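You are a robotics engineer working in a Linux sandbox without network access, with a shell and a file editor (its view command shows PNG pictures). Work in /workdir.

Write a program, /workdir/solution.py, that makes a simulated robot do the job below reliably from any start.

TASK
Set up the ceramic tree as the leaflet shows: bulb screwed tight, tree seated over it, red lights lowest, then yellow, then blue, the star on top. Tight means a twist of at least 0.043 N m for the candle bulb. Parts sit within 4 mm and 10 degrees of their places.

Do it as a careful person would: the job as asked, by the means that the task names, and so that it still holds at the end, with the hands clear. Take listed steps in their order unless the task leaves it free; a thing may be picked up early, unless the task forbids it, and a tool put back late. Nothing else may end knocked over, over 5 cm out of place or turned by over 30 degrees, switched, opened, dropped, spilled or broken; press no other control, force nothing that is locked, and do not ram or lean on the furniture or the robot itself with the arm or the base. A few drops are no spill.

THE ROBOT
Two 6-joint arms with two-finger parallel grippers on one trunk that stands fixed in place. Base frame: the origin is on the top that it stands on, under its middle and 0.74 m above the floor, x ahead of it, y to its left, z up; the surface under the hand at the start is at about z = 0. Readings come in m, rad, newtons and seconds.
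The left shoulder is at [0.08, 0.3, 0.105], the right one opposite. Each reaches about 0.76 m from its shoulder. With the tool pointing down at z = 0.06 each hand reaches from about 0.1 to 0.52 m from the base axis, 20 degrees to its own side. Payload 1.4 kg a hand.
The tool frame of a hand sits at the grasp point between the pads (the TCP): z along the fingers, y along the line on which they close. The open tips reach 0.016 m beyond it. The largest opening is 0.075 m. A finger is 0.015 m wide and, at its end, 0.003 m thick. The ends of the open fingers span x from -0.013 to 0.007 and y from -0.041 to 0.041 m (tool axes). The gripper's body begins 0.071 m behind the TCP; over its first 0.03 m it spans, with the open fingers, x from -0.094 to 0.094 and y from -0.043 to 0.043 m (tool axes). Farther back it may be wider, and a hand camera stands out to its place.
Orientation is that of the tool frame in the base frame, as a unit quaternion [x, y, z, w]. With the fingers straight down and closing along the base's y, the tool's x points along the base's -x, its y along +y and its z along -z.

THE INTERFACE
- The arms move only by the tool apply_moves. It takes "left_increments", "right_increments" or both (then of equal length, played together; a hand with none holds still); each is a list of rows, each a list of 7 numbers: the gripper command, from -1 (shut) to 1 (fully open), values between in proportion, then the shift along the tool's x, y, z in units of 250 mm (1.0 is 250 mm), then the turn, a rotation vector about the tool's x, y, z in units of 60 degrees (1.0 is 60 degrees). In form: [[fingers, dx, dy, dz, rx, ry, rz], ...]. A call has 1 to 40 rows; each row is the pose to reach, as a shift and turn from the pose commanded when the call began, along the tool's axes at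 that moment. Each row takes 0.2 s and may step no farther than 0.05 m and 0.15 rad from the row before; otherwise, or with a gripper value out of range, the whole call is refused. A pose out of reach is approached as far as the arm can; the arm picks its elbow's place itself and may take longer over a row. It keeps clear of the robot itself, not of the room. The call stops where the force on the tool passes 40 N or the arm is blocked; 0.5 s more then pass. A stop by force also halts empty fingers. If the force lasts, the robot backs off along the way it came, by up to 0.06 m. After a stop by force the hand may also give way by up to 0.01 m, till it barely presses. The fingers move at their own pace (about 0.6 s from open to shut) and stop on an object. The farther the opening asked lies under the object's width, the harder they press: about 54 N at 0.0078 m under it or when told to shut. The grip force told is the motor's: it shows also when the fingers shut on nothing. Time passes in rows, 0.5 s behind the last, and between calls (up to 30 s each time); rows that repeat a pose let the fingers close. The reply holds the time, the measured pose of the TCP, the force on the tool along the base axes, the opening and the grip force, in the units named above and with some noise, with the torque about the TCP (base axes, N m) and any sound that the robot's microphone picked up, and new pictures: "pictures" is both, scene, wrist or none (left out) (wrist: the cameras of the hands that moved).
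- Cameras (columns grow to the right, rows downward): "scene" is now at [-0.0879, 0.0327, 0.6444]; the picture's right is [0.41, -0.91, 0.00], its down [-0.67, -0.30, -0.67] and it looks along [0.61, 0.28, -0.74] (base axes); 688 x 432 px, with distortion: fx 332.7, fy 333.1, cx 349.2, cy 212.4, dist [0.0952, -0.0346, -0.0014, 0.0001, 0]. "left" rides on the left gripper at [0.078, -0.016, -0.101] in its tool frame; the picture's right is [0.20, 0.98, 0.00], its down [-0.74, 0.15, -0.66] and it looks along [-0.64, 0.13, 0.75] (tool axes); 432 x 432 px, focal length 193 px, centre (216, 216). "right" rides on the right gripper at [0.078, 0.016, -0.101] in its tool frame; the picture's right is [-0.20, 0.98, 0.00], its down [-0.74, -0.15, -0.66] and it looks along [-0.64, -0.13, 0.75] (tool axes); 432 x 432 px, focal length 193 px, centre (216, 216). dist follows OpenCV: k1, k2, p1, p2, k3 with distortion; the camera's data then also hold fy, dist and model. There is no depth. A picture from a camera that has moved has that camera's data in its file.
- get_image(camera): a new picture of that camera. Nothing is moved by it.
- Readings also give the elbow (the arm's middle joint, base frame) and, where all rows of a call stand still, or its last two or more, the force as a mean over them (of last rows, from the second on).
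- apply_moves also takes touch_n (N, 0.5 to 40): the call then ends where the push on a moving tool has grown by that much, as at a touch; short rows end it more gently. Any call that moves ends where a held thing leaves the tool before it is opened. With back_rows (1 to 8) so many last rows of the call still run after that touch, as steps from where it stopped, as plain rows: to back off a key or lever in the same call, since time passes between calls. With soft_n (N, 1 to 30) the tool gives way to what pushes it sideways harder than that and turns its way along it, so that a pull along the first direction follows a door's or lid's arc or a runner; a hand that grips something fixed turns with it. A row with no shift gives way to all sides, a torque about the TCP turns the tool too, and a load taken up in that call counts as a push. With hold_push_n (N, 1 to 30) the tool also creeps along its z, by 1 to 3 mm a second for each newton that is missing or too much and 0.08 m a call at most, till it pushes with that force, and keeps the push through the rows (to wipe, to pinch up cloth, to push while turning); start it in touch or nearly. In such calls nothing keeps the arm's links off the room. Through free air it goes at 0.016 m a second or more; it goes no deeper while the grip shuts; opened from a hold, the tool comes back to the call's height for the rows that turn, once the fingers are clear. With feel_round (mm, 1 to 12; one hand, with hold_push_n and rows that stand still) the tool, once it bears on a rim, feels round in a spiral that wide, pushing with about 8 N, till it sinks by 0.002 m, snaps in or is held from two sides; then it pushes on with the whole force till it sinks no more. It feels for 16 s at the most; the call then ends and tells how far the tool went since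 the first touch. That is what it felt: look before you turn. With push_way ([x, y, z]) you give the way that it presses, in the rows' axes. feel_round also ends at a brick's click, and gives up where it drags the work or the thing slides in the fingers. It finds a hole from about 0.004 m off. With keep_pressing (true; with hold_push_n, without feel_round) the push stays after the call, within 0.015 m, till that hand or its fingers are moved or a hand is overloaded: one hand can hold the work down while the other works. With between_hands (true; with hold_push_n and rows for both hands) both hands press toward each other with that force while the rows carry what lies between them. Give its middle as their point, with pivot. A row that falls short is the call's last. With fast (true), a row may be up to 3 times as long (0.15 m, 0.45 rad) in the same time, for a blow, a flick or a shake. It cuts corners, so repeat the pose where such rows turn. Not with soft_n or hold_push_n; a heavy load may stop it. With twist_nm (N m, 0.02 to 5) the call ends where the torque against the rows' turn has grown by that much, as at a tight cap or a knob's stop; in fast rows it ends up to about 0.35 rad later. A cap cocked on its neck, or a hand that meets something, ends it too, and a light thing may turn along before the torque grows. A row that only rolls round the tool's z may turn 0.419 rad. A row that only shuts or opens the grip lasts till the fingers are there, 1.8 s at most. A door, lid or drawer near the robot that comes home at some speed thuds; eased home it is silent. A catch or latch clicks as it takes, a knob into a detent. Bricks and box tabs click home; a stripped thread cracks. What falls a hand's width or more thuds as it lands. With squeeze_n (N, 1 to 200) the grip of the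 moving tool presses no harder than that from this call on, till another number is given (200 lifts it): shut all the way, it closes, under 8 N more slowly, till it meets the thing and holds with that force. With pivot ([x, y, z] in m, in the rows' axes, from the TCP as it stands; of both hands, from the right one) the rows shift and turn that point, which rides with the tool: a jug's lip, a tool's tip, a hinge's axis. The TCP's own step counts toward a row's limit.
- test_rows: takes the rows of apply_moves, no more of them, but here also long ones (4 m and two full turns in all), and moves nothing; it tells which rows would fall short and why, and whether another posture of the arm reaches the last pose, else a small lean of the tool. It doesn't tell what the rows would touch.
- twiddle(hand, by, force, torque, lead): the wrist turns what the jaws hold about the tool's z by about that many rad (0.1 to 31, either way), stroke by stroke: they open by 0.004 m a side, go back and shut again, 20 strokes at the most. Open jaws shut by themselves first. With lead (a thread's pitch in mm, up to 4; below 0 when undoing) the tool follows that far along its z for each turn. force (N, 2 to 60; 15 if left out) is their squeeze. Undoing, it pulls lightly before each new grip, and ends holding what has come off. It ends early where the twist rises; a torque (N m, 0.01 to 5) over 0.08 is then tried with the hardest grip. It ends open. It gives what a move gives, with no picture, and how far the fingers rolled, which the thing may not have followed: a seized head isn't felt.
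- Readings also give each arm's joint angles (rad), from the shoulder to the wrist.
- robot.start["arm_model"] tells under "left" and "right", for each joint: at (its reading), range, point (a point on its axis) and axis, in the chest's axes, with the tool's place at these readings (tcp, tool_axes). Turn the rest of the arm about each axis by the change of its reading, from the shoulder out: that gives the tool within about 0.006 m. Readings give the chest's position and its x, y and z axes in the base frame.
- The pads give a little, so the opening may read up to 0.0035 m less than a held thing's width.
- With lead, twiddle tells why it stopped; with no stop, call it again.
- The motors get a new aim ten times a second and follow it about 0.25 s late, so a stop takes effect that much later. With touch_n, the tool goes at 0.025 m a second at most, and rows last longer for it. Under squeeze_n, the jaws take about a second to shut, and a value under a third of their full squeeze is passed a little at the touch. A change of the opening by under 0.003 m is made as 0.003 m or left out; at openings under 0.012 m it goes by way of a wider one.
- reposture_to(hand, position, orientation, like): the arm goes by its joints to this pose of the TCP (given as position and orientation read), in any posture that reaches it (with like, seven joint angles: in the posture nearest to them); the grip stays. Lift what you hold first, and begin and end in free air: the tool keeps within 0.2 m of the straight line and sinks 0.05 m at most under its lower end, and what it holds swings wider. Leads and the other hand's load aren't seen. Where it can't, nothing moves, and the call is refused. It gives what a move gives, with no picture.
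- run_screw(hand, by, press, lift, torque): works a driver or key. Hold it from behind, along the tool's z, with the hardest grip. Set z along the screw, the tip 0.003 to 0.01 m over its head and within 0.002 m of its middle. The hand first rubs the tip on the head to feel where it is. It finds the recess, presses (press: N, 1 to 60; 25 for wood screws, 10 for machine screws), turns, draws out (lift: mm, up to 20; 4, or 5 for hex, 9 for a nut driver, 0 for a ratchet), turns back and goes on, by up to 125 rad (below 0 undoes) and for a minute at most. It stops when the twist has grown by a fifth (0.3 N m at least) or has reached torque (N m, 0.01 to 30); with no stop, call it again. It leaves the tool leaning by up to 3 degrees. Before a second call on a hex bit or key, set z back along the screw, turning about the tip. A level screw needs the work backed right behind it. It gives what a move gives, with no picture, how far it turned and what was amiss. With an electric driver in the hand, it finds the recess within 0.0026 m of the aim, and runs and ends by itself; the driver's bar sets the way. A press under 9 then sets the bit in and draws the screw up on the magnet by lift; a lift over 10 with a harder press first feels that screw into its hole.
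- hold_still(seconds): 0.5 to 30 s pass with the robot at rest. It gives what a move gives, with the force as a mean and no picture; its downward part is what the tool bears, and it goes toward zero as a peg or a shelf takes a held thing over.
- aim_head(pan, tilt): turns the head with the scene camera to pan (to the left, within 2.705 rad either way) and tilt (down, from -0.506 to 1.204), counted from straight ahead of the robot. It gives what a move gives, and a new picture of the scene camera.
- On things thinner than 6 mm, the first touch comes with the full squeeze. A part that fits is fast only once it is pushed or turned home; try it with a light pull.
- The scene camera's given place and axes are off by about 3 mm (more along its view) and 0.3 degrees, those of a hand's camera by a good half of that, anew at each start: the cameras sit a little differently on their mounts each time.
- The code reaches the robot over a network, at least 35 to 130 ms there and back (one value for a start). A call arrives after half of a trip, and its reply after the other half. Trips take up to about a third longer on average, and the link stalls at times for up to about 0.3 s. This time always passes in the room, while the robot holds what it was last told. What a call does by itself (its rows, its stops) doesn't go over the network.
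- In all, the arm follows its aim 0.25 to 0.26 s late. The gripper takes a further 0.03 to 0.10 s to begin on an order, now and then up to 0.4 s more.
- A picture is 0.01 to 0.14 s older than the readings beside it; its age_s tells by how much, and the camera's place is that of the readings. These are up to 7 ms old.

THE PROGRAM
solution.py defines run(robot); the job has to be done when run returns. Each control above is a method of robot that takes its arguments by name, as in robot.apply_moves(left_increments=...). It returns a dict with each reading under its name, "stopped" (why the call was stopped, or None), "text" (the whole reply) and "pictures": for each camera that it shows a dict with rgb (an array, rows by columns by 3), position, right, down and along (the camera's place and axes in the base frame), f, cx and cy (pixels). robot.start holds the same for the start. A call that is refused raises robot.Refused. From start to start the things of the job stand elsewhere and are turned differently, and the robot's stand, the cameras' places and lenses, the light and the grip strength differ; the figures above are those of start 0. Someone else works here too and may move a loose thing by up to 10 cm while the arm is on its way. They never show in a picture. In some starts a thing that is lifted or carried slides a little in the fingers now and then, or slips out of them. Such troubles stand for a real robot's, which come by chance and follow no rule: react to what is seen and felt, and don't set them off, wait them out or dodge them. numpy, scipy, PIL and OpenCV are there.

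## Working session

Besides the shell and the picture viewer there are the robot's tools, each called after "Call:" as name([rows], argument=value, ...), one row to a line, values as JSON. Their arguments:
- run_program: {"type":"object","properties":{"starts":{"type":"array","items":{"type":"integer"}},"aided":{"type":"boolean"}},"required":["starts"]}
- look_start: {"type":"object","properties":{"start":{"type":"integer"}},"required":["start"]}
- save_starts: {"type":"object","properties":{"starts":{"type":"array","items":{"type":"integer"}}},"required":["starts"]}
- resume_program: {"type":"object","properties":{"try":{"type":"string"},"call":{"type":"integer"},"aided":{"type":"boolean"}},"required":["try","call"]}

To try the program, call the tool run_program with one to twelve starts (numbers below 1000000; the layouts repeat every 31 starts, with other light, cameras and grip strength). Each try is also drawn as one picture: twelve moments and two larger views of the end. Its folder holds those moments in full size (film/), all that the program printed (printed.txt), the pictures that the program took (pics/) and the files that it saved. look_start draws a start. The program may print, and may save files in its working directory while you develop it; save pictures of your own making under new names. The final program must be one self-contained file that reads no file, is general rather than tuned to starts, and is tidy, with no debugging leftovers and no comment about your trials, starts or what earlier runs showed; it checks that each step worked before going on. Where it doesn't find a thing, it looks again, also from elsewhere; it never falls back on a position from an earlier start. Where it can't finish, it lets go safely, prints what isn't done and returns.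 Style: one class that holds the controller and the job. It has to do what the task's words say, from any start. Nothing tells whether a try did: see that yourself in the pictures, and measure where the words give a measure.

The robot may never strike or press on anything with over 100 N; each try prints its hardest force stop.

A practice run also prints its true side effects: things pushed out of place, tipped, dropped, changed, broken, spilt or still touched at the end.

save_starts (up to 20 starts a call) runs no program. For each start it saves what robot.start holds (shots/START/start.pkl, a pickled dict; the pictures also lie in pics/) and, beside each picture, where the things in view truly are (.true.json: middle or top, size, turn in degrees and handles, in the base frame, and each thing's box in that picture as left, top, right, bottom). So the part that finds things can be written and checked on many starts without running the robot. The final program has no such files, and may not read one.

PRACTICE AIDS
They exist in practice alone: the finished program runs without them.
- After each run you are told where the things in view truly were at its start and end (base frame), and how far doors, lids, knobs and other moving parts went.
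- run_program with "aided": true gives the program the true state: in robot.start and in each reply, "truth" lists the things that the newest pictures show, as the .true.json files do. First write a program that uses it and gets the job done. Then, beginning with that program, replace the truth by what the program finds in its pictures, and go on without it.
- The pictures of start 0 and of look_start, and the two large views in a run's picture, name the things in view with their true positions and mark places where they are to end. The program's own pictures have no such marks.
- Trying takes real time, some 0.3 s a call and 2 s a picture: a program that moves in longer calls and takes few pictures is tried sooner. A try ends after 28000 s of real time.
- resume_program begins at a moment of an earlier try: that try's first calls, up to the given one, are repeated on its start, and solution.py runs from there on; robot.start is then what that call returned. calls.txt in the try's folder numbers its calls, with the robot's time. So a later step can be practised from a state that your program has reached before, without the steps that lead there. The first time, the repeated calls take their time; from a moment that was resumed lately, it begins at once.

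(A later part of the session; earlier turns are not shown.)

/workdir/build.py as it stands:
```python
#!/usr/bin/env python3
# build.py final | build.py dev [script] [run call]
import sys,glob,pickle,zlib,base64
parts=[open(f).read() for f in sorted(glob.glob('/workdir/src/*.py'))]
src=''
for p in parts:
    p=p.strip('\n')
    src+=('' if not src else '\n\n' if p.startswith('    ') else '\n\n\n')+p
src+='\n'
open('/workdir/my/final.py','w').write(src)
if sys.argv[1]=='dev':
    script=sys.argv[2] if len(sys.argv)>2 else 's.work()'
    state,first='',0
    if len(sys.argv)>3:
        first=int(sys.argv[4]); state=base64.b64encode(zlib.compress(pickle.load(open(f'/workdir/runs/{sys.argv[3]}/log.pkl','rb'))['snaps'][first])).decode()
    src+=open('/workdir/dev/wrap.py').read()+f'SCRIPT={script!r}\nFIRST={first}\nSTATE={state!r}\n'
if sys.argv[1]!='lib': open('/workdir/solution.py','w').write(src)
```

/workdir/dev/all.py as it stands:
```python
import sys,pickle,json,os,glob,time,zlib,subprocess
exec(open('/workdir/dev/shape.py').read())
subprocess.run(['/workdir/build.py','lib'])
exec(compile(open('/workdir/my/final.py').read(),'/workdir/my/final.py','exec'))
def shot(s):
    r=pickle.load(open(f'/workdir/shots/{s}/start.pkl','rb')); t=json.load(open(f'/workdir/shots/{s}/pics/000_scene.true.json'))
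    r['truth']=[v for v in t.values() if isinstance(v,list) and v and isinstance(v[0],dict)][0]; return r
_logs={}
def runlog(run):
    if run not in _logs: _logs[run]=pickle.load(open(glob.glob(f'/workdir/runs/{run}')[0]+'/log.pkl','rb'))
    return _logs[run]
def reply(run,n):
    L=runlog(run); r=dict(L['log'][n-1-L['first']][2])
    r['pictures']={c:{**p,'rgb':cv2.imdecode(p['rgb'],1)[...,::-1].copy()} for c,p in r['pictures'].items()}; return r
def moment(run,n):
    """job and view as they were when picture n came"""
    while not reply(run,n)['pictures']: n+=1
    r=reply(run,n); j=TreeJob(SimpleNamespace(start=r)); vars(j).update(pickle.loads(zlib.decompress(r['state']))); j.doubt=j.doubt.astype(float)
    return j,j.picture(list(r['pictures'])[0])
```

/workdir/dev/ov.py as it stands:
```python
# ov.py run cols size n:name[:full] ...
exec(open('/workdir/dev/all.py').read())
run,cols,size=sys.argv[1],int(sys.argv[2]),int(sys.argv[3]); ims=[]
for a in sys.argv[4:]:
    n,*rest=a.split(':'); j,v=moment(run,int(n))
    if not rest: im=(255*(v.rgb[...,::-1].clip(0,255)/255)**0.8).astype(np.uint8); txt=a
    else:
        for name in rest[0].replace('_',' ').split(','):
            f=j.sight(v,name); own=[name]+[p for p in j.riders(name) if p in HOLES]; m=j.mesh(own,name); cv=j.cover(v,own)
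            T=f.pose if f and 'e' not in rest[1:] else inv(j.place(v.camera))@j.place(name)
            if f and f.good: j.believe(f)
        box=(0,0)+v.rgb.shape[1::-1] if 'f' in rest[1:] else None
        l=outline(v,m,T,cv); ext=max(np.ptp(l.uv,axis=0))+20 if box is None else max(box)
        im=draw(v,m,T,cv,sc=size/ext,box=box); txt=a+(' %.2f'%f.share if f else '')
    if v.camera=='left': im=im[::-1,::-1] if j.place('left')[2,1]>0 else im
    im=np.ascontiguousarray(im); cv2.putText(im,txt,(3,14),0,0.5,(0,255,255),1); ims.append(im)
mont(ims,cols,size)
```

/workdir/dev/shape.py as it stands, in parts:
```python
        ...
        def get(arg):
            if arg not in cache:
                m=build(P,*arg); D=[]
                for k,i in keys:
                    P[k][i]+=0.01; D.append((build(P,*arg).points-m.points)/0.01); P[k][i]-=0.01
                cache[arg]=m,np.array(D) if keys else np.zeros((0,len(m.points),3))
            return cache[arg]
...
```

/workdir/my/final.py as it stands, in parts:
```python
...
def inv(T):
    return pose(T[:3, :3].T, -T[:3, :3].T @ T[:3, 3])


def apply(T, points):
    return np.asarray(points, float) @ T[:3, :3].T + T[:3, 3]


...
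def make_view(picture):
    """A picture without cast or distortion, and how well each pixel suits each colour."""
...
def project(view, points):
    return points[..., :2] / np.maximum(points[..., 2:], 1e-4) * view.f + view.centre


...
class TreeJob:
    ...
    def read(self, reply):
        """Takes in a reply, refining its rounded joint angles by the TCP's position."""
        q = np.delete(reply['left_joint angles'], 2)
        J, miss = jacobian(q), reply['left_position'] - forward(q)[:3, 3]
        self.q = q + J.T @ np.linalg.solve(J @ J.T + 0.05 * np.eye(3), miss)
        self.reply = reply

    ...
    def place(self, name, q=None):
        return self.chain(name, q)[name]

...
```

```bash
cd /workdir && grep "saw leaflet\|saw board\| > " runs/026_start50/trace.txt | head -24 | sed 's/ \+/ /g; s/sur.*at/at/' | cut -c1-110; cat > /tmp/t7.py <<'EOF'
exec(open('/workdir/dev/all.py').read())
run='026_start50'; L=runlog(run); last=None
for i,(c,k,r) in enumerate(L['log']):
    o=[(np.round(t['centre'],3).tolist(),t['tilt']) for t in r.get('truth',[]) if t['name'] in('peg light','tree star','peg light board') and t['tilt']>3 and t['centre'][2]<0.04]
    if 'truth' in r and r['pictures'] and o!=last and len(r['truth'])>9: print(i+1,list(r['pictures']),o); last=o
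EOF
python3 /tmp/t7.py | head -14 | cut -c1-220; python3 dev/ov.py 026_start50 3 520 2 5 8 12 16 22 66 68 190
```

```text
0 > survey t=0
0 > travel t=0
2 saw leaflet sh 0.78 n 428 at [481.7 31. 8.8] err
2 saw board sh 0.72 n 376 at [303.9 68.2 -0. ] err
3 saw leaflet sh 0.76 n 391 at [483.7 33.6 10.1] err
4 saw leaflet sh 0.77 n 390 at [484.8 34.4 11. ] err
5 saw board sh 0.66 n 507 at [308.6 70.8 -0. ] err
5 > clear_leaflet t=14
6 > travel t=20
9 saw leaflet sh 0.94 n 349 at [473.1 -13.3 14.9] err
11 saw leaflet sh 0.93 n 350 at [465.9 -64.2 14.2] err
13 saw leaflet sh 0.87 n 347 at [ 464.3 -113.4 14.1] err
15 saw leaflet sh 0.80 n 341 at [ 467. -159.4 14.2] err
17 saw leaflet sh 0.74 n 301 at [ 473.5 -203.4 12. ] err
18 > survey t=44
18 > travel t=44
20 saw leaflet sh 0.72 n 416 at [ 474. -211.9 -2.8] err
20 saw board sh 0.74 n 385 at [308.5 69.8 -0. ] err
21 saw board sh 0.67 n 531 at [309.8 70.1 -0. ] err
21 > set_bulb t=53
21 > fetch_foot t=53
21 > close_in foot t=53
21 > travel foot t=53
29 > shut foot t=67
2 ['scene'] [([0.38, 0.125, 0.025], 21), ([0.289, 0.128, 0.026], 27), ([0.272, 0.093, 0.024], 15)]
9 ['scene'] [([0.37, 0.124, 0.023], 66), ([0.289, 0.128, 0.026], 27)]
11 ['scene'] [([0.358, 0.103, 0.023], 72), ([0.289, 0.128, 0.026], 27), ([0.362, 0.09, 0.023], 15)]
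13 ['scene'] [([0.354, 0.1, 0.022], 90), ([0.289, 0.128, 0.026], 27), ([0.36, 0.09, 0.025], 24)]
15 ['scene'] [([0.354, 0.1, 0.022], 90), ([0.289, 0.128, 0.026], 27), ([0.36, 0.09, 0.026], 24)]
24 ['left'] [([0.354, 0.1, 0.022], 90)]
34 ['left'] [([0.355, 0.102, 0.022], 90)]
77 ['left'] [([0.355, 0.102, 0.022], 90), ([0.289, 0.128, 0.026], 27), ([0.36, 0.09, 0.026], 23)]
79 ['left'] [([0.355, 0.102, 0.022], 90), ([0.36, 0.09, 0.026], 23)]
83 ['left'] [([0.356, 0.102, 0.022], 90), ([0.36, 0.09, 0.026], 23)]
86 ['left'] [([0.357, 0.103, 0.022], 90), ([0.36, 0.09, 0.026], 23)]
89 ['left'] [([0.357, 0.103, 0.022], 90)]
126 ['scene'] [([0.357, 0.103, 0.022], 90), ([0.289, 0.128, 0.026], 26)]
164 ['left'] [([0.357, 0.103, 0.022], 90), ([0.289, 0.128, 0.026], 26), ([0.36, 0.09, 0.026], 23)]Traceback (most recent call last):
  File "/workdir/dev/ov.py", line 5, in <module>
    n,*rest=a.split(':'); j,v=moment(run,int(n))
                              ~~~~~~^^^^^^^^^^^^
  File "<string>", line 18, in moment
  File "/workdir/my/final.py", line 771, in __init__
    self.command, self.right_command = self.q, right_pose(self.reply)
                                               ~~~~~~~~~~^^^^^^^^^^^^
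  File "/workdir/my/final.py", line 199, in right_pose
    return pose(Rotation.from_quat(reply['right_orientation']).as_matrix(), reply['right_position'])
                                   ~~~~~^^^^^^^^^^^^^^^^^^^^^
KeyError: 'right_orientation'
```

View /workdir/my/m.jpg

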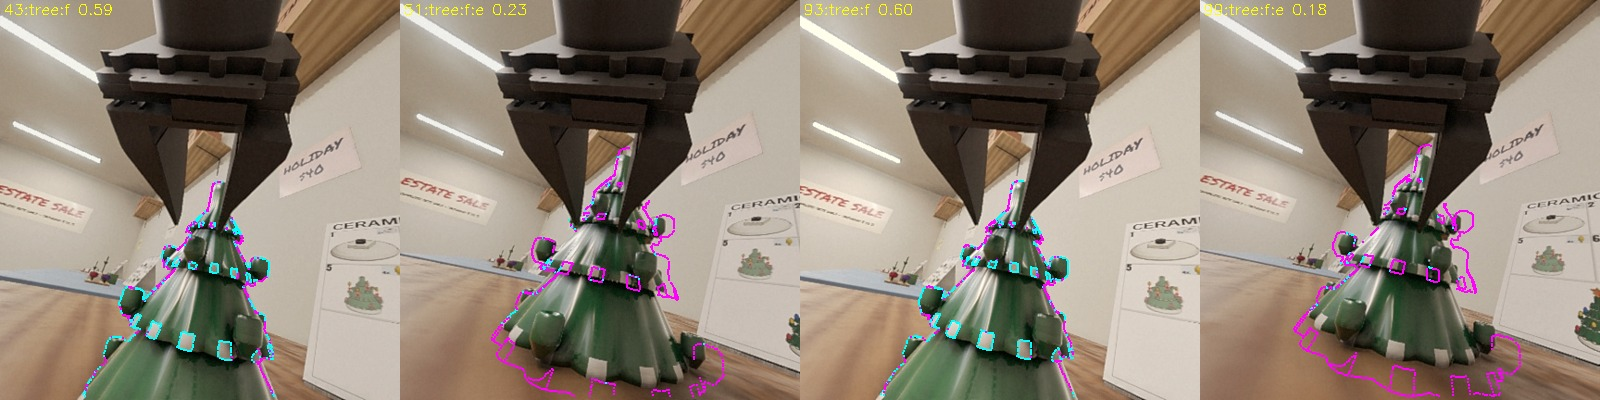

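```bash
cd /workdir && sed -i "s/r=dict(L\['log'\]\[n-1-L\['first'\]\]\[2\])/r={'right_orientation':[0,1,0,0],'right_position':[0.3,-0.3,0.1],**L['log'][n-1-L['first']][2]}/" dev/all.py && cat > /tmp/t8.py <<'EOF'
exec(open('/workdir/dev/all.py').read())
run='026_start50'; ims=[]
def crop(v,T,R=0.14):
    c=apply(inv(T),[0.33,0.1,0.02]); u=project(v,c); r=R*v.f/c[2]; M=np.array([[250/r,0,250-u[0]*250/r],[0,250/r,250-u[1]*250/r]])
    return cv2.warpAffine(v.rgb[...,::-1].clip(0,255).astype(np.uint8),M,(500,500),flags=cv2.INTER_CUBIC)
v=make_view(shot(112)['pictures']['left']); ims.append(crop(v,v.told)[::-1,::-1])
for n in (2,5,9,21,77):
    j,v=moment(run,n); i=crop(v,j.place(v.camera)); ims.append(i[::-1,::-1] if v.camera=='left' else i)
cv2.imwrite('/workdir/my/m.jpg',np.vstack([np.hstack(ims[:3]),np.hstack(ims[3:])]))
EOF
python3 /tmp/t8.py
```

```text
(no output)
```

View /workdir/my/m.jpg

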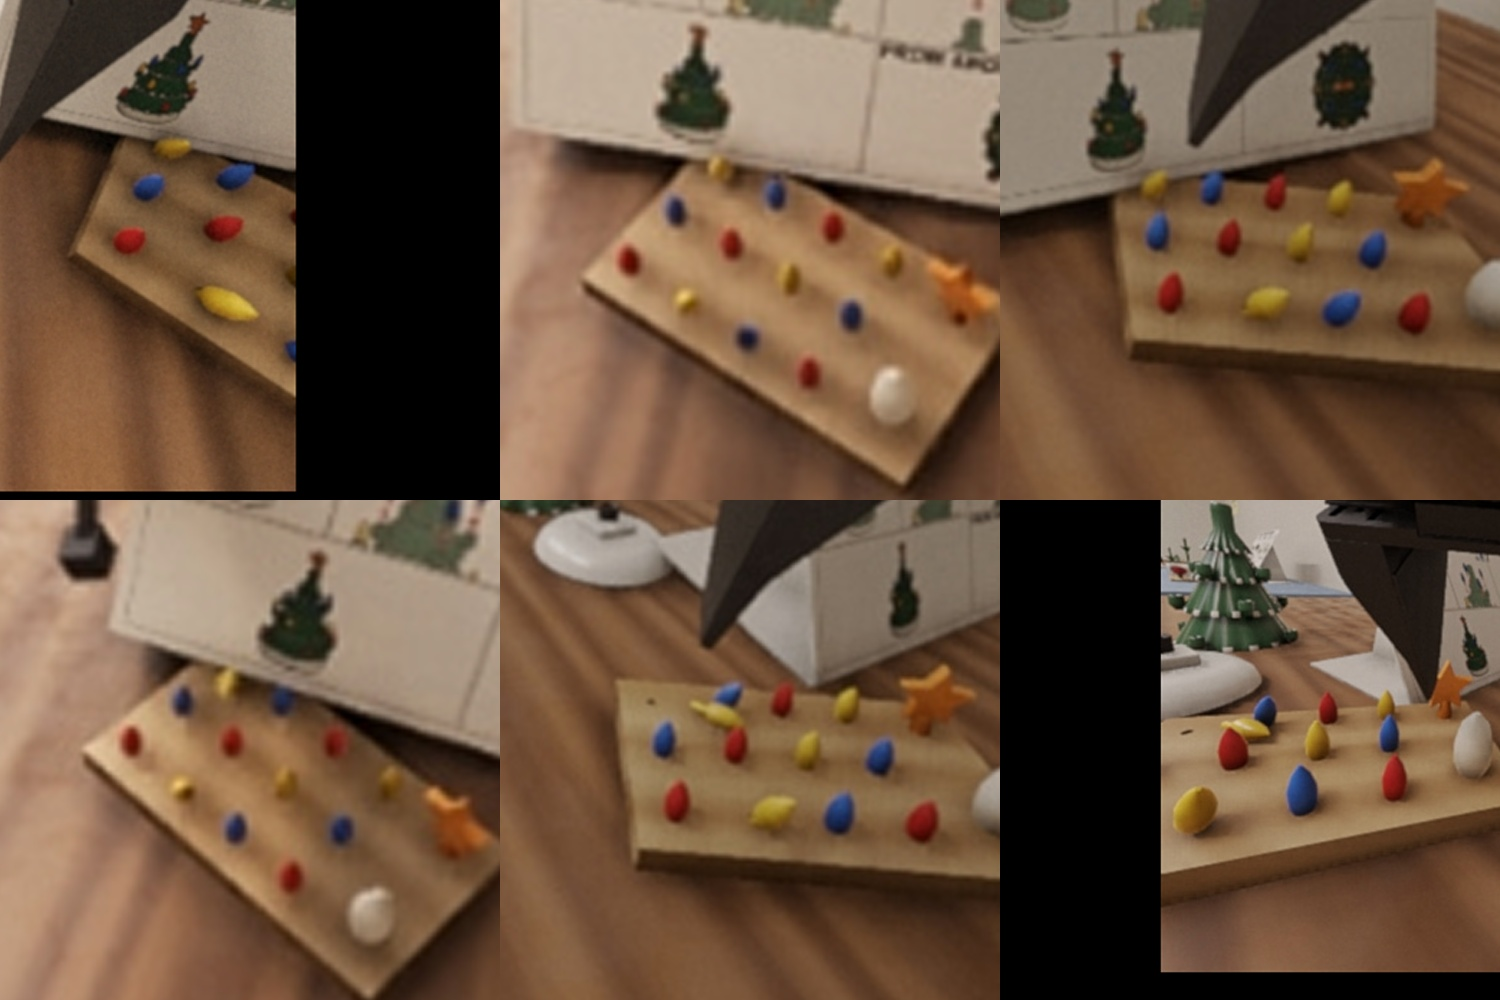

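```bash
cd /workdir && ./build.py dev && python3 -c "import ast;ast.parse(open('solution.py').read())" && grep -h " shows" runs/025_*/trace.txt | awk '$(NF-1)>20{print $3,$4,$NF}' | sort -k3 -n | head -5
```

```text
left star 0.17
left star 0.19
scene star 0.20
left star 0.28
left star 0.30
```

Call:
run_program(starts=[199,196,207,208,209,210,211,213,214,215,216,201])

```text
start 199: the program ran to its end; ended at 1419 s after 794 calls; force stops 0; side effects: none; picture: runs/027_start199/film.png
truly, at the start (base frame, m): tree foot middle [0.57, 0.029, 0.027], turned -167.0 degrees; glazed tree middle [0.776, -0.023, 0.094], turned -178.0 degrees; peg light middle [0.379, 0.097, 0.022], turned -160.0 degrees; peg light middle [0.355, 0.046, 0.022], turned -160.0 degrees; peg light middle [0.331, -0.005, 0.022], turned -160.0 degrees; peg light middle [0.266, 0.056, 0.022], turned -160.0 degrees; peg light middle [0.407, 0.022, 0.022], turned -160.0 degrees; peg light middle [0.342, 0.083, 0.022], turned -160.0 degrees; peg light middle [0.318, 0.032, 0.022], turned -160.0 degrees; peg light middle [0.294, -0.019, 0.022], turned -160.0 degrees; peg light middle [0.393, 0.06, 0.022], turned -160.0 degrees; peg light middle [0.369, 0.008, 0.022], turned -160.0 degrees; peg light middle [0.304, 0.07, 0.022], turned -160.0 degrees; peg light middle [0.28, 0.018, 0.022], turned -160.0 degrees; tree star middle [0.25, -0.03, 0.035], turned -160.0 degrees; candle bulb middle [0.228, 0.031, 0.029], turned -160.0 degrees
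truly, at the end (base frame, m): tree foot middle [0.498, 0.136, 0.027], turned 74.0 degrees; glazed tree middle [0.498, 0.136, 0.122], turned 72.0 degrees; peg light middle [0.533, 0.069, 0.056], turned 58.0 degrees; peg light middle [0.464, 0.203, 0.056], turned 178.0 degrees; peg light middle [0.431, 0.102, 0.056], turned -136.0 degrees; peg light middle [0.441, 0.155, 0.101], turned 144.0 degrees; peg light middle [0.48, 0.079, 0.101], turned -117.0 degrees; peg light middle [0.519, 0.096, 0.144], turned -99.0 degrees; peg light middle [0.458, 0.116, 0.144], turned -90.0 degrees; peg light middle [0.539, 0.157, 0.144], turned -176.0 degrees; peg light middle [0.478, 0.177, 0.144], turned -168.0 degrees; tree star middle [0.498, 0.136, 0.234], turned 162.0 degrees; tree leaflet middle [0.535, -0.165, 0.133], turned -147.0 degrees; peg light board middle [0.311, 0.031, 0.008], turned -159.0 degrees
The tree is set up.

calls 794 pics 236 cpu 65

start 196: the program ran to its end; ended at 1487 s after 841 calls; force stops 0; side effects: none; picture: runs/027_start196/film.png
truly, at the start (base frame, m): tree foot middle [0.584, 0.011, 0.027], turned -172.0 degrees; glazed tree middle [0.761, -0.002, 0.094], turned 176.0 degrees; peg light middle [0.409, 0.121, 0.022], turned -176.0 degrees; peg light middle [0.372, 0.079, 0.022], turned -176.0 degrees; peg light middle [0.335, 0.036, 0.022], turned -176.0 degrees; peg light middle [0.289, 0.113, 0.022], turned -176.0 degrees; peg light middle [0.414, 0.041, 0.022], turned -176.0 degrees; peg light middle [0.369, 0.118, 0.022], turned -176.0 degrees; peg light middle [0.332, 0.076, 0.022], turned -176.0 degrees; peg light middle [0.295, 0.033, 0.022], turned -176.0 degrees; peg light middle [0.412,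 0.081, 0.022], turned -176.0 degrees; peg light middle [0.375, 0.039, 0.022], turned -176.0 degrees; peg light middle [0.329, 0.116, 0.022], turned -176.0 degrees; peg light middle [0.292, 0.073, 0.022], turned -176.0 degrees; tree star middle [0.249, 0.035, 0.035], turned -176.0 degrees; candle bulb middle [0.245, 0.1, 0.029], turned -176.0 degrees
truly, at the end (base frame, m): tree foot middle [0.52, 0.194, 0.027], turned -51.0 degrees; glazed tree middle [0.52, 0.194, 0.122], turned -49.0 degrees; peg light middle [0.525, 0.269, 0.056], turned 137.0 degrees; peg light middle [0.514, 0.119, 0.056], turned -30.0 degrees; peg light middle [0.444, 0.199, 0.056], turned -127.0 degrees; peg light middle [0.48, 0.24, 0.101], turned 178.0 degrees; peg light middle [0.474, 0.154, 0.101], turned 174.0 degrees; peg light middle [0.474, 0.197, 0.144], turned -61.0 degrees; peg light middle [0.523, 0.239, 0.144], turned -152.0 degrees; peg light middle [0.517, 0.149, 0.144], turned -45.0 degrees; tree star middle [0.52, 0.194, 0.234], turned 131.0 degrees; tree leaflet middle [0.596, -0.305, 0.133], turned -171.0 degrees; peg light board middle [0.326, 0.077, 0.008], turned -176.0 degrees
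The tree is set up.

calls 841 pics 247 cpu 64

start 207: the program ran to its end; ended at 1446 s after 798 calls; force stops 0; side effects: none; picture: runs/027_start207/film.png
truly, at the start (base frame, m): tree foot middle [0.577, 0.03, 0.027], turned 172.0 degrees; glazed tree middle [0.77, -0.037, 0.094], turned -173.0 degrees; peg light middle [0.412, 0.169, 0.022], turned -162.0 degrees; peg light middle [0.387, 0.119, 0.022], turned -162.0 degrees; peg light middle [0.362, 0.068, 0.022], turned -162.0 degrees; peg light middle [0.299, 0.132, 0.022], turned -162.0 degrees; peg light middle [0.438, 0.094, 0.022], turned -162.0 degrees; peg light middle [0.374, 0.157, 0.022], turned -162.0 degrees; peg light middle [0.349, 0.106, 0.022], turned -162.0 degrees; peg light middle [0.324, 0.056, 0.022], turned -162.0 degrees; peg light middle [0.425, 0.132, 0.022], turned -162.0 degrees; peg light middle [0.4, 0.081, 0.022], turned -162.0 degrees; peg light middle [0.336, 0.144, 0.022], turned -162.0 degrees; peg light middle [0.311, 0.094, 0.022], turned -162.0 degrees; tree star middle [0.28, 0.046, 0.035], turned -162.0 degrees; candle bulb middle [0.259, 0.108, 0.029], turned -162.0 degrees
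truly, at the end (base frame, m): tree foot middle [0.369, -0.059, 0.027], turned -84.0 degrees; glazed tree middle [0.369, -0.059, 0.122], turned -82.0 degrees; peg light middle [0.324, -0.119, 0.056], turned -71.0 degrees; peg light middle [0.414, 0.001, 0.056], turned 124.0 degrees; peg light middle [0.309, -0.014, 0.056], turned -158.0 degrees; peg light middle [0.36, 0.0, 0.101], turned 145.0 degrees; peg light middle [0.309, -0.068, 0.101], turned 156.0 degrees; peg light middle [0.428, -0.051, 0.101], turned 136.0 degrees; peg light middle [0.377, -0.118, 0.101], turned -50.0 degrees; peg light middle [0.333, -0.032, 0.144], turned -159.0 degrees; peg light middle [0.405, -0.086, 0.144], turned -70.0 degrees; peg light middle [0.396, -0.023, 0.144], turned -177.0 degrees; peg light middle [0.342, -0.095, 0.144], turned -76.0 degrees; tree star middle [0.369, -0.059, 0.234], turned 99.0 degrees; tree leaflet middle [0.587, -0.285, 0.133], turned 172.0 degrees; peg light board middle [0.342, 0.106, 0.008], turned -162.0 degrees
The tree is set up.

calls 798 pics 240 cpu 67

start 208: the program ran to its end; ended at 1382 s after 734 calls; force stops 0; side effects: none; picture: runs/027_start208/film.png
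truly, at the start (base frame, m): tree foot middle [0.574, 0.051, 0.027], turned -155.0 degrees; glazed tree middle [0.779, -0.056, 0.094], turned -178.0 degrees; peg light middle [0.412, 0.045, 0.022], turned 164.0 degrees; peg light middle [0.363, 0.018, 0.022], turned 164.0 degrees; peg light middle [0.313, -0.01, 0.022], turned 164.0 degrees; peg light middle [0.297, 0.078, 0.022], turned 164.0 degrees; peg light middle [0.39, -0.032, 0.022], turned 164.0 degrees; peg light middle [0.374, 0.056, 0.022], turned 164.0 degrees; peg light middle [0.325, 0.029, 0.022], turned 164.0 degrees; peg light middle [0.275, 0.001, 0.022], turned 164.0 degrees; peg light middle [0.401, 0.007, 0.022], turned 164.0 degrees; peg light middle [0.352, -0.021, 0.022], turned 164.0 degrees; peg light middle [0.336, 0.067, 0.022], turned 164.0 degrees; peg light middle [0.286, 0.04, 0.022], turned 164.0 degrees; tree star middle [0.233, 0.019, 0.035], turned 164.0 degrees; candle bulb middle [0.251, 0.081, 0.029], turned 164.0 degrees
truly, at the end (base frame, m): tree foot middle [0.493, 0.143, 0.027], turned 2.0 degrees; glazed tree middle [0.493, 0.143, 0.122], turned 4.0 degrees; peg light middle [0.445, 0.085, 0.057], turned -93.0 degrees; peg light middle [0.436, 0.191, 0.057], turned -168.0 degrees; peg light middle [0.498, 0.083, 0.101], turned -51.0 degrees; peg light middle [0.433, 0.138, 0.101], turned -145.0 degrees; peg light middle [0.488, 0.203, 0.102], turned -159.0 degrees; peg light middle [0.523, 0.177, 0.144], turned 159.0 degrees; peg light middle [0.464, 0.108, 0.144], turned -101.0 degrees; peg light middle [0.527, 0.114, 0.144], turned -97.0 degrees; peg light middle [0.459, 0.172, 0.145], turned -109.0 degrees; tree star middle [0.493, 0.143, 0.234], turned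 -176.0 degrees; tree leaflet middle [0.581, -0.272, 0.133], turned -175.0 degrees; peg light board middle [0.318, 0.031, 0.008], turned 164.0 degrees
The tree is set up.

calls 734 pics 225 cpu 65

start 209: the program ran to its end; ended at 1388 s after 786 calls; force stops 0; side effects: none; picture: runs/027_start209/film.png
truly, at the start (base frame, m): tree foot middle [0.587, 0.06, 0.027], turned -179.0 degrees; glazed tree middle [0.765, 0.054, 0.094], turned 175.0 degrees; peg light middle [0.445, 0.085, 0.022], turned 174.0 degrees; peg light middle [0.401, 0.05, 0.022], turned 174.0 degrees; peg light middle [0.357, 0.015, 0.022], turned 174.0 degrees; peg light middle [0.326, 0.099, 0.022], turned 174.0 degrees; peg light middle [0.437, 0.006, 0.022], turned 174.0 degrees; peg light middle [0.406, 0.09, 0.022], turned 174.0 degrees; peg light middle [0.361, 0.054, 0.022], turned 174.0 degrees; peg light middle [0.317, 0.019, 0.022], turned 174.0 degrees; peg light middle [0.441, 0.046, 0.022], turned 174.0 degrees; peg light middle [0.397, 0.01, 0.022], turned 174.0 degrees; peg light middle [0.366, 0.094, 0.022], turned 174.0 degrees; peg light middle [0.322, 0.059, 0.022], turned 174.0 degrees; tree star middle [0.273, 0.029, 0.035], turned 174.0 degrees; candle bulb middle [0.28, 0.094, 0.029], turned 174.0 degrees
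truly, at the end (base frame, m): tree foot middle [0.509, 0.185, 0.027], turned -104.0 degrees; glazed tree middle [0.509, 0.185, 0.122], turned -106.0 degrees; peg light middle [0.443, 0.149, 0.056], turned -128.0 degrees; peg light middle [0.473, 0.251, 0.056], turned 163.0 degrees; peg light middle [0.545, 0.119, 0.056], turned -44.0 degrees; peg light middle [0.526, 0.242, 0.101], turned 117.0 degrees; peg light middle [0.493, 0.128, 0.101], turned -153.0 degrees; peg light middle [0.452, 0.202, 0.101], turned 84.0 degrees; peg light middle [0.47, 0.163, 0.144], turned -128.0 degrees; peg light middle [0.488, 0.224, 0.144], turned 147.0 degrees; peg light middle [0.531, 0.146, 0.144], turned -104.0 degrees; tree star middle [0.509, 0.185, 0.234], turned 164.0 degrees; peg light board middle [0.354, 0.055, 0.008], turned 174.0 degrees; tree leaflet middle [0.6, -0.213, 0.133], turned 176.0 degrees
The tree is set up.

calls 786 pics 239 cpu 63

start 210: the program ran to its end; ended at 1366 s after 754 calls; force stops 0; side effects: none; picture: runs/027_start210/film.png
truly, at the start (base frame, m): tree foot middle [0.572, 0.004, 0.027], turned 160.0 degrees; glazed tree middle [0.768, -0.001, 0.094], turned -161.0 degrees; peg light middle [0.417, 0.069, 0.022], turned -179.0 degrees; peg light middle [0.377, 0.028, 0.022], turned -179.0 degrees; peg light middle [0.338, -0.012, 0.022], turned -179.0 degrees; peg light middle [0.297, 0.067, 0.022], turned -179.0 degrees; peg light middle [0.418, -0.011, 0.022], turned -179.0 degrees; peg light middle [0.377, 0.068, 0.022], turned -179.0 degrees; peg light middle [0.337, 0.028, 0.022], turned -179.0 degrees; peg light middle [0.298, -0.012, 0.022], turned -179.0 degrees; peg light middle [0.417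, 0.029, 0.022], turned -179.0 degrees; peg light middle [0.378, -0.012, 0.022], turned -179.0 degrees; peg light middle [0.337, 0.068, 0.022], turned -179.0 degrees; peg light middle [0.297, 0.027, 0.022], turned -179.0 degrees; tree star middle [0.253, -0.008, 0.035], turned -179.0 degrees; candle bulb middle [0.252, 0.057, 0.029], turned -179.0 degrees
truly, at the end (base frame, m): tree foot middle [0.51, 0.158, 0.027], turned -46.0 degrees; glazed tree middle [0.51, 0.158, 0.122], turned -44.0 degrees; peg light middle [0.435, 0.156, 0.056], turned -138.0 degrees; peg light middle [0.513, 0.083, 0.056], turned -31.0 degrees; peg light middle [0.509, 0.234, 0.056], turned 135.0 degrees; peg light middle [0.467, 0.2, 0.101], turned -173.0 degrees; peg light middle [0.469, 0.114, 0.101], turned -137.0 degrees; peg light middle [0.512, 0.113, 0.144], turned -43.0 degrees; peg light middle [0.509, 0.203, 0.144], turned -146.0 degrees; peg light middle [0.465, 0.157, 0.144], turned -50.0 degrees; tree star middle [0.51, 0.158, 0.234], turned 137.0 degrees; tree leaflet middle [0.589, -0.278, 0.133], turned 159.0 degrees; peg light board middle [0.332, 0.03, 0.008], turned -179.0 degrees
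The tree is set up.

calls 754 pics 240 cpu 64

start 211: the program ran to its end; ended at 1328 s after 743 calls; force stops 0; side effects: none; picture: runs/027_start211/film.png
truly, at the start (base frame, m): tree foot middle [0.583, 0.028, 0.027], turned -174.0 degrees; glazed tree middle [0.75, -0.051, 0.094], turned 175.0 degrees; peg light middle [0.435, -0.024, 0.022], turned 155.0 degrees; peg light middle [0.382, -0.043, 0.022], turned 155.0 degrees; peg light middle [0.329, -0.062, 0.022], turned 155.0 degrees; peg light middle [0.326, 0.027, 0.022], turned 155.0 degrees; peg light middle [0.401, -0.096, 0.022], turned 155.0 degrees; peg light middle [0.399, -0.007, 0.022], turned 155.0 degrees; peg light middle [0.346, -0.026, 0.022], turned 155.0 degrees; peg light middle [0.292, -0.045, 0.022], turned 155.0 degrees; peg light middle [0.418, -0.06, 0.022], turned 155.0 degrees; peg light middle [0.365, -0.079, 0.022], turned 155.0 degrees; peg light middle [0.363, 0.01, 0.022], turned 155.0 degrees; peg light middle [0.309, -0.009, 0.022], turned 155.0 degrees; tree star middle [0.254, -0.022, 0.035], turned 155.0 degrees; candle bulb middle [0.281, 0.037, 0.029], turned 155.0 degrees
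truly, at the end (base frame, m): tree foot middle [0.495, 0.093, 0.027], turned -170.0 degrees; glazed tree middle [0.495, 0.093, 0.122], turned -168.0 degrees; peg light middle [0.454, 0.03, 0.056], turned -109.0 degrees; peg light middle [0.535, 0.157, 0.056], turned 147.0 degrees; peg light middle [0.431, 0.134, 0.056], turned -165.0 degrees; peg light middle [0.436, 0.081, 0.101], turned -130.0 degrees; peg light middle [0.507, 0.035, 0.101], turned -54.0 degrees; peg light middle [0.482, 0.153, 0.101], turned -149.0 degrees; peg light middle [0.456, 0.118, 0.144], turned -112.0 degrees; peg light middle [0.47, 0.055, 0.144], turned -95.0 degrees; peg light middle [0.519, 0.131, 0.144], turned 159.0 degrees; peg light middle [0.533, 0.069, 0.144], turned -89.0 degrees; tree star middle [0.495, 0.093, 0.234], turned -168.0 degrees; peg light board middle [0.341, -0.023, 0.008], turned 155.0 degrees; tree leaflet middle [0.683, -0.256, 0.133], turned -175.0 degrees
The tree is set up.

calls 743 pics 224 cpu 62

start 213: the program ran to its end; ended at 1365 s after 756 calls; force stops 0; side effects: none; picture: runs/027_start213/film.png
truly, at the start (base frame, m): tree foot middle [0.578, 0.005, 0.027], turned 159.0 degrees; glazed tree middle [0.764, 0.077, 0.094], turned 167.0 degrees; peg light middle [0.42, 0.043, 0.022], turned 180.0 degrees; peg light middle [0.38, 0.004, 0.022], turned 180.0 degrees; peg light middle [0.34, -0.036, 0.022], turned 180.0 degrees; peg light middle [0.3, 0.044, 0.022], turned 180.0 degrees; peg light middle [0.42, -0.037, 0.022], turned 180.0 degrees; peg light middle [0.38, 0.044, 0.022], turned 180.0 degrees; peg light middle [0.34, 0.004, 0.022], turned 180.0 degrees; peg light middle [0.3, -0.036, 0.022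], turned 180.0 degrees; peg light middle [0.42, 0.003, 0.022], turned 180.0 degrees; peg light middle [0.38, -0.036, 0.022], turned 180.0 degrees; peg light middle [0.34, 0.044, 0.022], turned 180.0 degrees; peg light middle [0.3, 0.004, 0.022], turned 180.0 degrees; tree star middle [0.255, -0.03, 0.035], turned 180.0 degrees; candle bulb middle [0.255, 0.035, 0.029], turned 180.0 degrees
truly, at the end (base frame, m): tree foot middle [0.504, 0.129, 0.027], turned 36.0 degrees; glazed tree middle [0.504, 0.129, 0.122], turned 34.0 degrees; peg light middle [0.43, 0.145, 0.056], turned -168.0 degrees; peg light middle [0.488, 0.056, 0.056], turned 0.0 degrees; peg light middle [0.471, 0.18, 0.101], turned 157.0 degrees; peg light middle [0.453, 0.096, 0.101], turned 136.0 degrees; peg light middle [0.513, 0.174, 0.144], turned 124.0 degrees; peg light middle [0.495, 0.085, 0.144], turned -136.0 degrees; peg light middle [0.46, 0.139, 0.144], turned 140.0 degrees; tree star middle [0.504, 0.129, 0.234], turned 124.0 degrees; tree leaflet middle [0.607, -0.242, 0.133], turned 175.0 degrees; peg light board middle [0.333, 0.004, 0.008], turned 179.0 degrees
The tree is set up.

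calls 756 pics 224 cpu 68

start 214: the program ran to its end; ended at 1497 s after 841 calls; force stops 0; side effects: none; picture: runs/027_start214/film.png
truly, at the start (base frame, m): tree foot middle [0.571, 0.007, 0.027], turned -179.0 degrees; glazed tree middle [0.762, 0.091, 0.094], turned -152.0 degrees; peg light middle [0.396, 0.049, 0.022], turned -159.0 degrees; peg light middle [0.373, -0.003, 0.022], turned -159.0 degrees; peg light middle [0.35, -0.055, 0.022], turned -159.0 degrees; peg light middle [0.284, 0.006, 0.022], turned -159.0 degrees; peg light middle [0.425, -0.026, 0.022], turned -159.0 degrees; peg light middle [0.359, 0.034, 0.022], turned -159.0 degrees; peg light middle [0.336, -0.017, 0.022], turned -159.0 degrees; peg light middle [0.313, -0.069, 0.022], turned -159.0 degrees; peg light middle [0.41, 0.011, 0.022], turned -159.0 degrees; peg light middle [0.387, -0.04, 0.022], turned -159.0 degrees; peg light middle [0.321, 0.02, 0.022], turned -159.0 degrees; peg light middle [0.298, -0.032, 0.022], turned -159.0 degrees; tree star middle [0.269, -0.081, 0.035], turned -159.0 degrees; candle bulb middle [0.246, -0.02, 0.029], turned -159.0 degrees
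truly, at the end (base frame, m): tree foot middle [0.492, 0.111, 0.027], turned -68.0 degrees; glazed tree middle [0.492, 0.111, 0.122], turned -66.0 degrees; peg light middle [0.519, 0.182, 0.056], turned 142.0 degrees; peg light middle [0.465, 0.041, 0.056], turned -25.0 degrees; peg light middle [0.422, 0.138, 0.056], turned -122.0 degrees; peg light middle [0.468, 0.166, 0.101], turned 177.0 degrees; peg light middle [0.517, 0.056, 0.101], turned -55.0 degrees; peg light middle [0.437, 0.087, 0.101], turned -55.0 degrees; peg light middle [0.508, 0.154, 0.144], turned -147.0 degrees; peg light middle [0.476, 0.069, 0.144], turned -41.0 degrees; peg light middle [0.45, 0.128, 0.144], turned -44.0 degrees; peg light middle [0.534, 0.095, 0.144], turned -24.0 degrees; tree star middle [0.492, 0.112, 0.234], turned 114.0 degrees; tree leaflet middle [0.545, -0.279, 0.133], turned -168.0 degrees; peg light board middle [0.33, -0.017, 0.008], turned -159.0 degrees
569 close_in Setback: a pose is out of reach.
The tree is set up.

calls 841 pics 245 cpu 82

start 215: the program ran to its end; ended at 1324 s after 732 calls; force stops 0; side effects: none; picture: runs/027_start215/film.png
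truly, at the start (base frame, m): tree foot middle [0.593, 0.071, 0.027], turned 178.0 degrees; glazed tree middle [0.756, 0.096, 0.094], turned -178.0 degrees; peg light middle [0.394, 0.108, 0.022], turned -172.0 degrees; peg light middle [0.36, 0.063, 0.022], turned -172.0 degrees; peg light middle [0.327, 0.017, 0.022], turned -172.0 degrees; peg light middle [0.275, 0.091, 0.022], turned -172.0 degrees; peg light middle [0.406, 0.029, 0.022], turned -172.0 degrees; peg light middle [0.354, 0.102, 0.022], turned -172.0 degrees; peg light middle [0.321, 0.057, 0.022], turned -172.0 degrees; peg light middle [0.287, 0.012, 0.022], turned -172.0 degrees; peg light middle [0.4, 0.069, 0.022], turned -172.0 degrees; peg light middle [0.366, 0.023, 0.022], turned -172.0 degrees; peg light middle [0.315, 0.097, 0.022], turned -172.0 degrees; peg light middle [0.281, 0.051, 0.022], turned -172.0 degrees; tree star middle [0.242, 0.01, 0.035], turned -172.0 degrees; candle bulb middle [0.232, 0.074, 0.029], turned -172.0 degrees
truly, at the end (base frame, m): tree foot middle [0.509, 0.166, 0.027], turned 99.0 degrees; glazed tree middle [0.509, 0.166, 0.122], turned 97.0 degrees; peg light middle [0.45, 0.212, 0.056], turned 175.0 degrees; peg light middle [0.462, 0.107, 0.056], turned -109.0 degrees; peg light middle [0.555, 0.225, 0.056], turned 94.0 degrees; peg light middle [0.502, 0.226, 0.101], turned 138.0 degrees; peg light middle [0.516, 0.106, 0.101], turned -117.0 degrees; peg light middle [0.449, 0.159, 0.101], turned -64.0 degrees; peg light middle [0.481, 0.13, 0.144], turned -164.0 degrees; peg light middle [0.537, 0.201, 0.144], turned 104.0 degrees; peg light middle [0.473, 0.194, 0.144], turned 107.0 degrees; peg light middle [0.544, 0.138, 0.144], turned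 98.0 degrees; tree star middle [0.509, 0.166, 0.234], turned -173.0 degrees; tree leaflet middle [0.582, -0.249, 0.133], turned 170.0 degrees; peg light board middle [0.315, 0.057, 0.008], turned -172.0 degrees
The tree is set up.

calls 732 pics 233 cpu 63

start 216: the program ran to its end; ended at 1336 s after 733 calls; force stops 0; side effects: none; picture: runs/027_start216/film.png
truly, at the start (base frame, m): tree foot middle [0.553, 0.001, 0.027], turned -177.0 degrees; glazed tree middle [0.739, -0.02, 0.094], turned -144.0 degrees; peg light middle [0.431, -0.004, 0.022], turned 180.0 degrees; peg light middle [0.391, -0.044, 0.022], turned 180.0 degrees; peg light middle [0.351, -0.083, 0.022], turned 180.0 degrees; peg light middle [0.311, -0.003, 0.022], turned 180.0 degrees; peg light middle [0.431, -0.084, 0.022], turned 180.0 degrees; peg light middle [0.391, -0.004, 0.022], turned 180.0 degrees; peg light middle [0.351, -0.043, 0.022], turned 180.0 degrees; peg light middle [0.311, -0.083, 0.022], turned 180.0 degrees; peg light middle [0.431, -0.044, 0.022], turned 180.0 degrees; peg light middle [0.391, -0.084, 0.022], turned 180.0 degrees; peg light middle [0.351, -0.003, 0.022], turned 180.0 degrees; peg light middle [0.311, -0.043, 0.022], turned 180.0 degrees; tree star middle [0.266, -0.078, 0.035], turned 180.0 degrees; candle bulb middle [0.266, -0.013, 0.029], turned 180.0 degrees
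truly, at the end (base frame, m): tree foot middle [0.483, 0.097, 0.027], turned 163.0 degrees; glazed tree middle [0.483, 0.097, 0.122], turned 165.0 degrees; peg light middle [0.418, 0.059, 0.056], turned -122.0 degrees; peg light middle [0.446, 0.162, 0.056], turned -169.0 degrees; peg light middle [0.467, 0.039, 0.101], turned -67.0 degrees; peg light middle [0.498, 0.155, 0.101], turned -155.0 degrees; peg light middle [0.425, 0.113, 0.101], turned -82.0 degrees; peg light middle [0.505, 0.058, 0.144], turned -110.0 degrees; peg light middle [0.46, 0.135, 0.144], turned 170.0 degrees; peg light middle [0.444, 0.074, 0.144], turned -116.0 degrees; peg light middle [0.522, 0.119, 0.144], turned 167.0 degrees; tree star middle [0.483, 0.097, 0.234], turned 165.0 degrees; tree leaflet middle [0.591, -0.253, 0.133], turned -175.0 degrees; peg light board middle [0.345, -0.042, 0.008], turned 180.0 degrees
The tree is set up.

calls 733 pics 221 cpu 62

start 201: the program ran to its end; ended at 1400 s after 765 calls; force stops 0; side effects: none; picture: runs/027_start201/film.png
truly, at the start (base frame, m): tree foot middle [0.57, -0.007, 0.027], turned -164.0 degrees; glazed tree middle [0.766, 0.081, 0.094], turned 179.0 degrees; peg light middle [0.403, 0.092, 0.022], turned -162.0 degrees; peg light middle [0.377, 0.041, 0.022], turned -162.0 degrees; peg light middle [0.351, -0.009, 0.022], turned -162.0 degrees; peg light middle [0.288, 0.055, 0.022], turned -162.0 degrees; peg light middle [0.427, 0.015, 0.022], turned -162.0 degrees; peg light middle [0.365, 0.079, 0.022], turned -162.0 degrees; peg light middle [0.339, 0.029, 0.022], turned -162.0 degrees; peg light middle [0.313, -0.021, 0.022], turned -162.0 degrees; peg light middle [0.415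, 0.053, 0.022], turned -162.0 degrees; peg light middle [0.389, 0.003, 0.022], turned -162.0 degrees; peg light middle [0.326, 0.067, 0.022], turned -162.0 degrees; peg light middle [0.3, 0.017, 0.022], turned -162.0 degrees; tree star middle [0.268, -0.03, 0.035], turned -162.0 degrees; candle bulb middle [0.248, 0.032, 0.029], turned -162.0 degrees
truly, at the end (base frame, m): tree foot middle [0.507, 0.156, 0.027], turned 167.0 degrees; glazed tree middle [0.507, 0.156, 0.122], turned 169.0 degrees; peg light middle [0.445, 0.113, 0.056], turned -96.0 degrees; peg light middle [0.465, 0.218, 0.056], turned -168.0 degrees; peg light middle [0.496, 0.097, 0.101], turned -43.0 degrees; peg light middle [0.448, 0.167, 0.101], turned -131.0 degrees; peg light middle [0.47, 0.13, 0.144], turned -88.0 degrees; peg light middle [0.533, 0.119, 0.144], turned -87.0 degrees; peg light middle [0.482, 0.193, 0.144], turned -166.0 degrees; tree star middle [0.507, 0.156, 0.234], turned 169.0 degrees; peg light board middle [0.333, 0.029, 0.008], turned -163.0 degrees; tree leaflet middle [0.659, -0.258, 0.133], turned 173.0 degrees
The tree is set up.

calls 765 pics 223 cpu 62
```

```bash
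cd /workdir; ls; wc -l src/*.py; cat build.py
```

```text
build.py
dev
ed.py
my
pics
runs
shots
solution.py
src
start0
  219 src/a_geom.py
   59 src/b_mesh.py
  176 src/c_shapes.py
  258 src/d_vision.py
  291 src/e_belief.py
  239 src/f_motion.py
  525 src/g_job.py
 1767 total
#!/usr/bin/env python3
# build.py final | build.py dev [script] [run call]
import sys,glob,pickle,zlib,base64
parts=[open(f).read() for f in sorted(glob.glob('/workdir/src/*.py'))]
src=''
for p in parts:
    p=p.strip('\n')
    src+=('' if not src else '\n\n' if p.startswith('    ') else '\n\n\n')+p
src+='\n'
open('/workdir/my/final.py','w').write(src)
if sys.argv[1]=='dev':
    script=sys.argv[2] if len(sys.argv)>2 else 's.work()'
    state,first='',0
    if len(sys.argv)>3:
        first=int(sys.argv[4]); state=base64.b64encode(zlib.compress(pickle.load(open(f'/workdir/runs/{sys.argv[3]}/log.pkl','rb'))['snaps'][first])).decode()
    src+=open('/workdir/dev/wrap.py').read()+f'SCRIPT={script!r}\nFIRST={first}\nSTATE={state!r}\n'
if sys.argv[1]!='lib': open('/workdir/solution.py','w').write(src)
```

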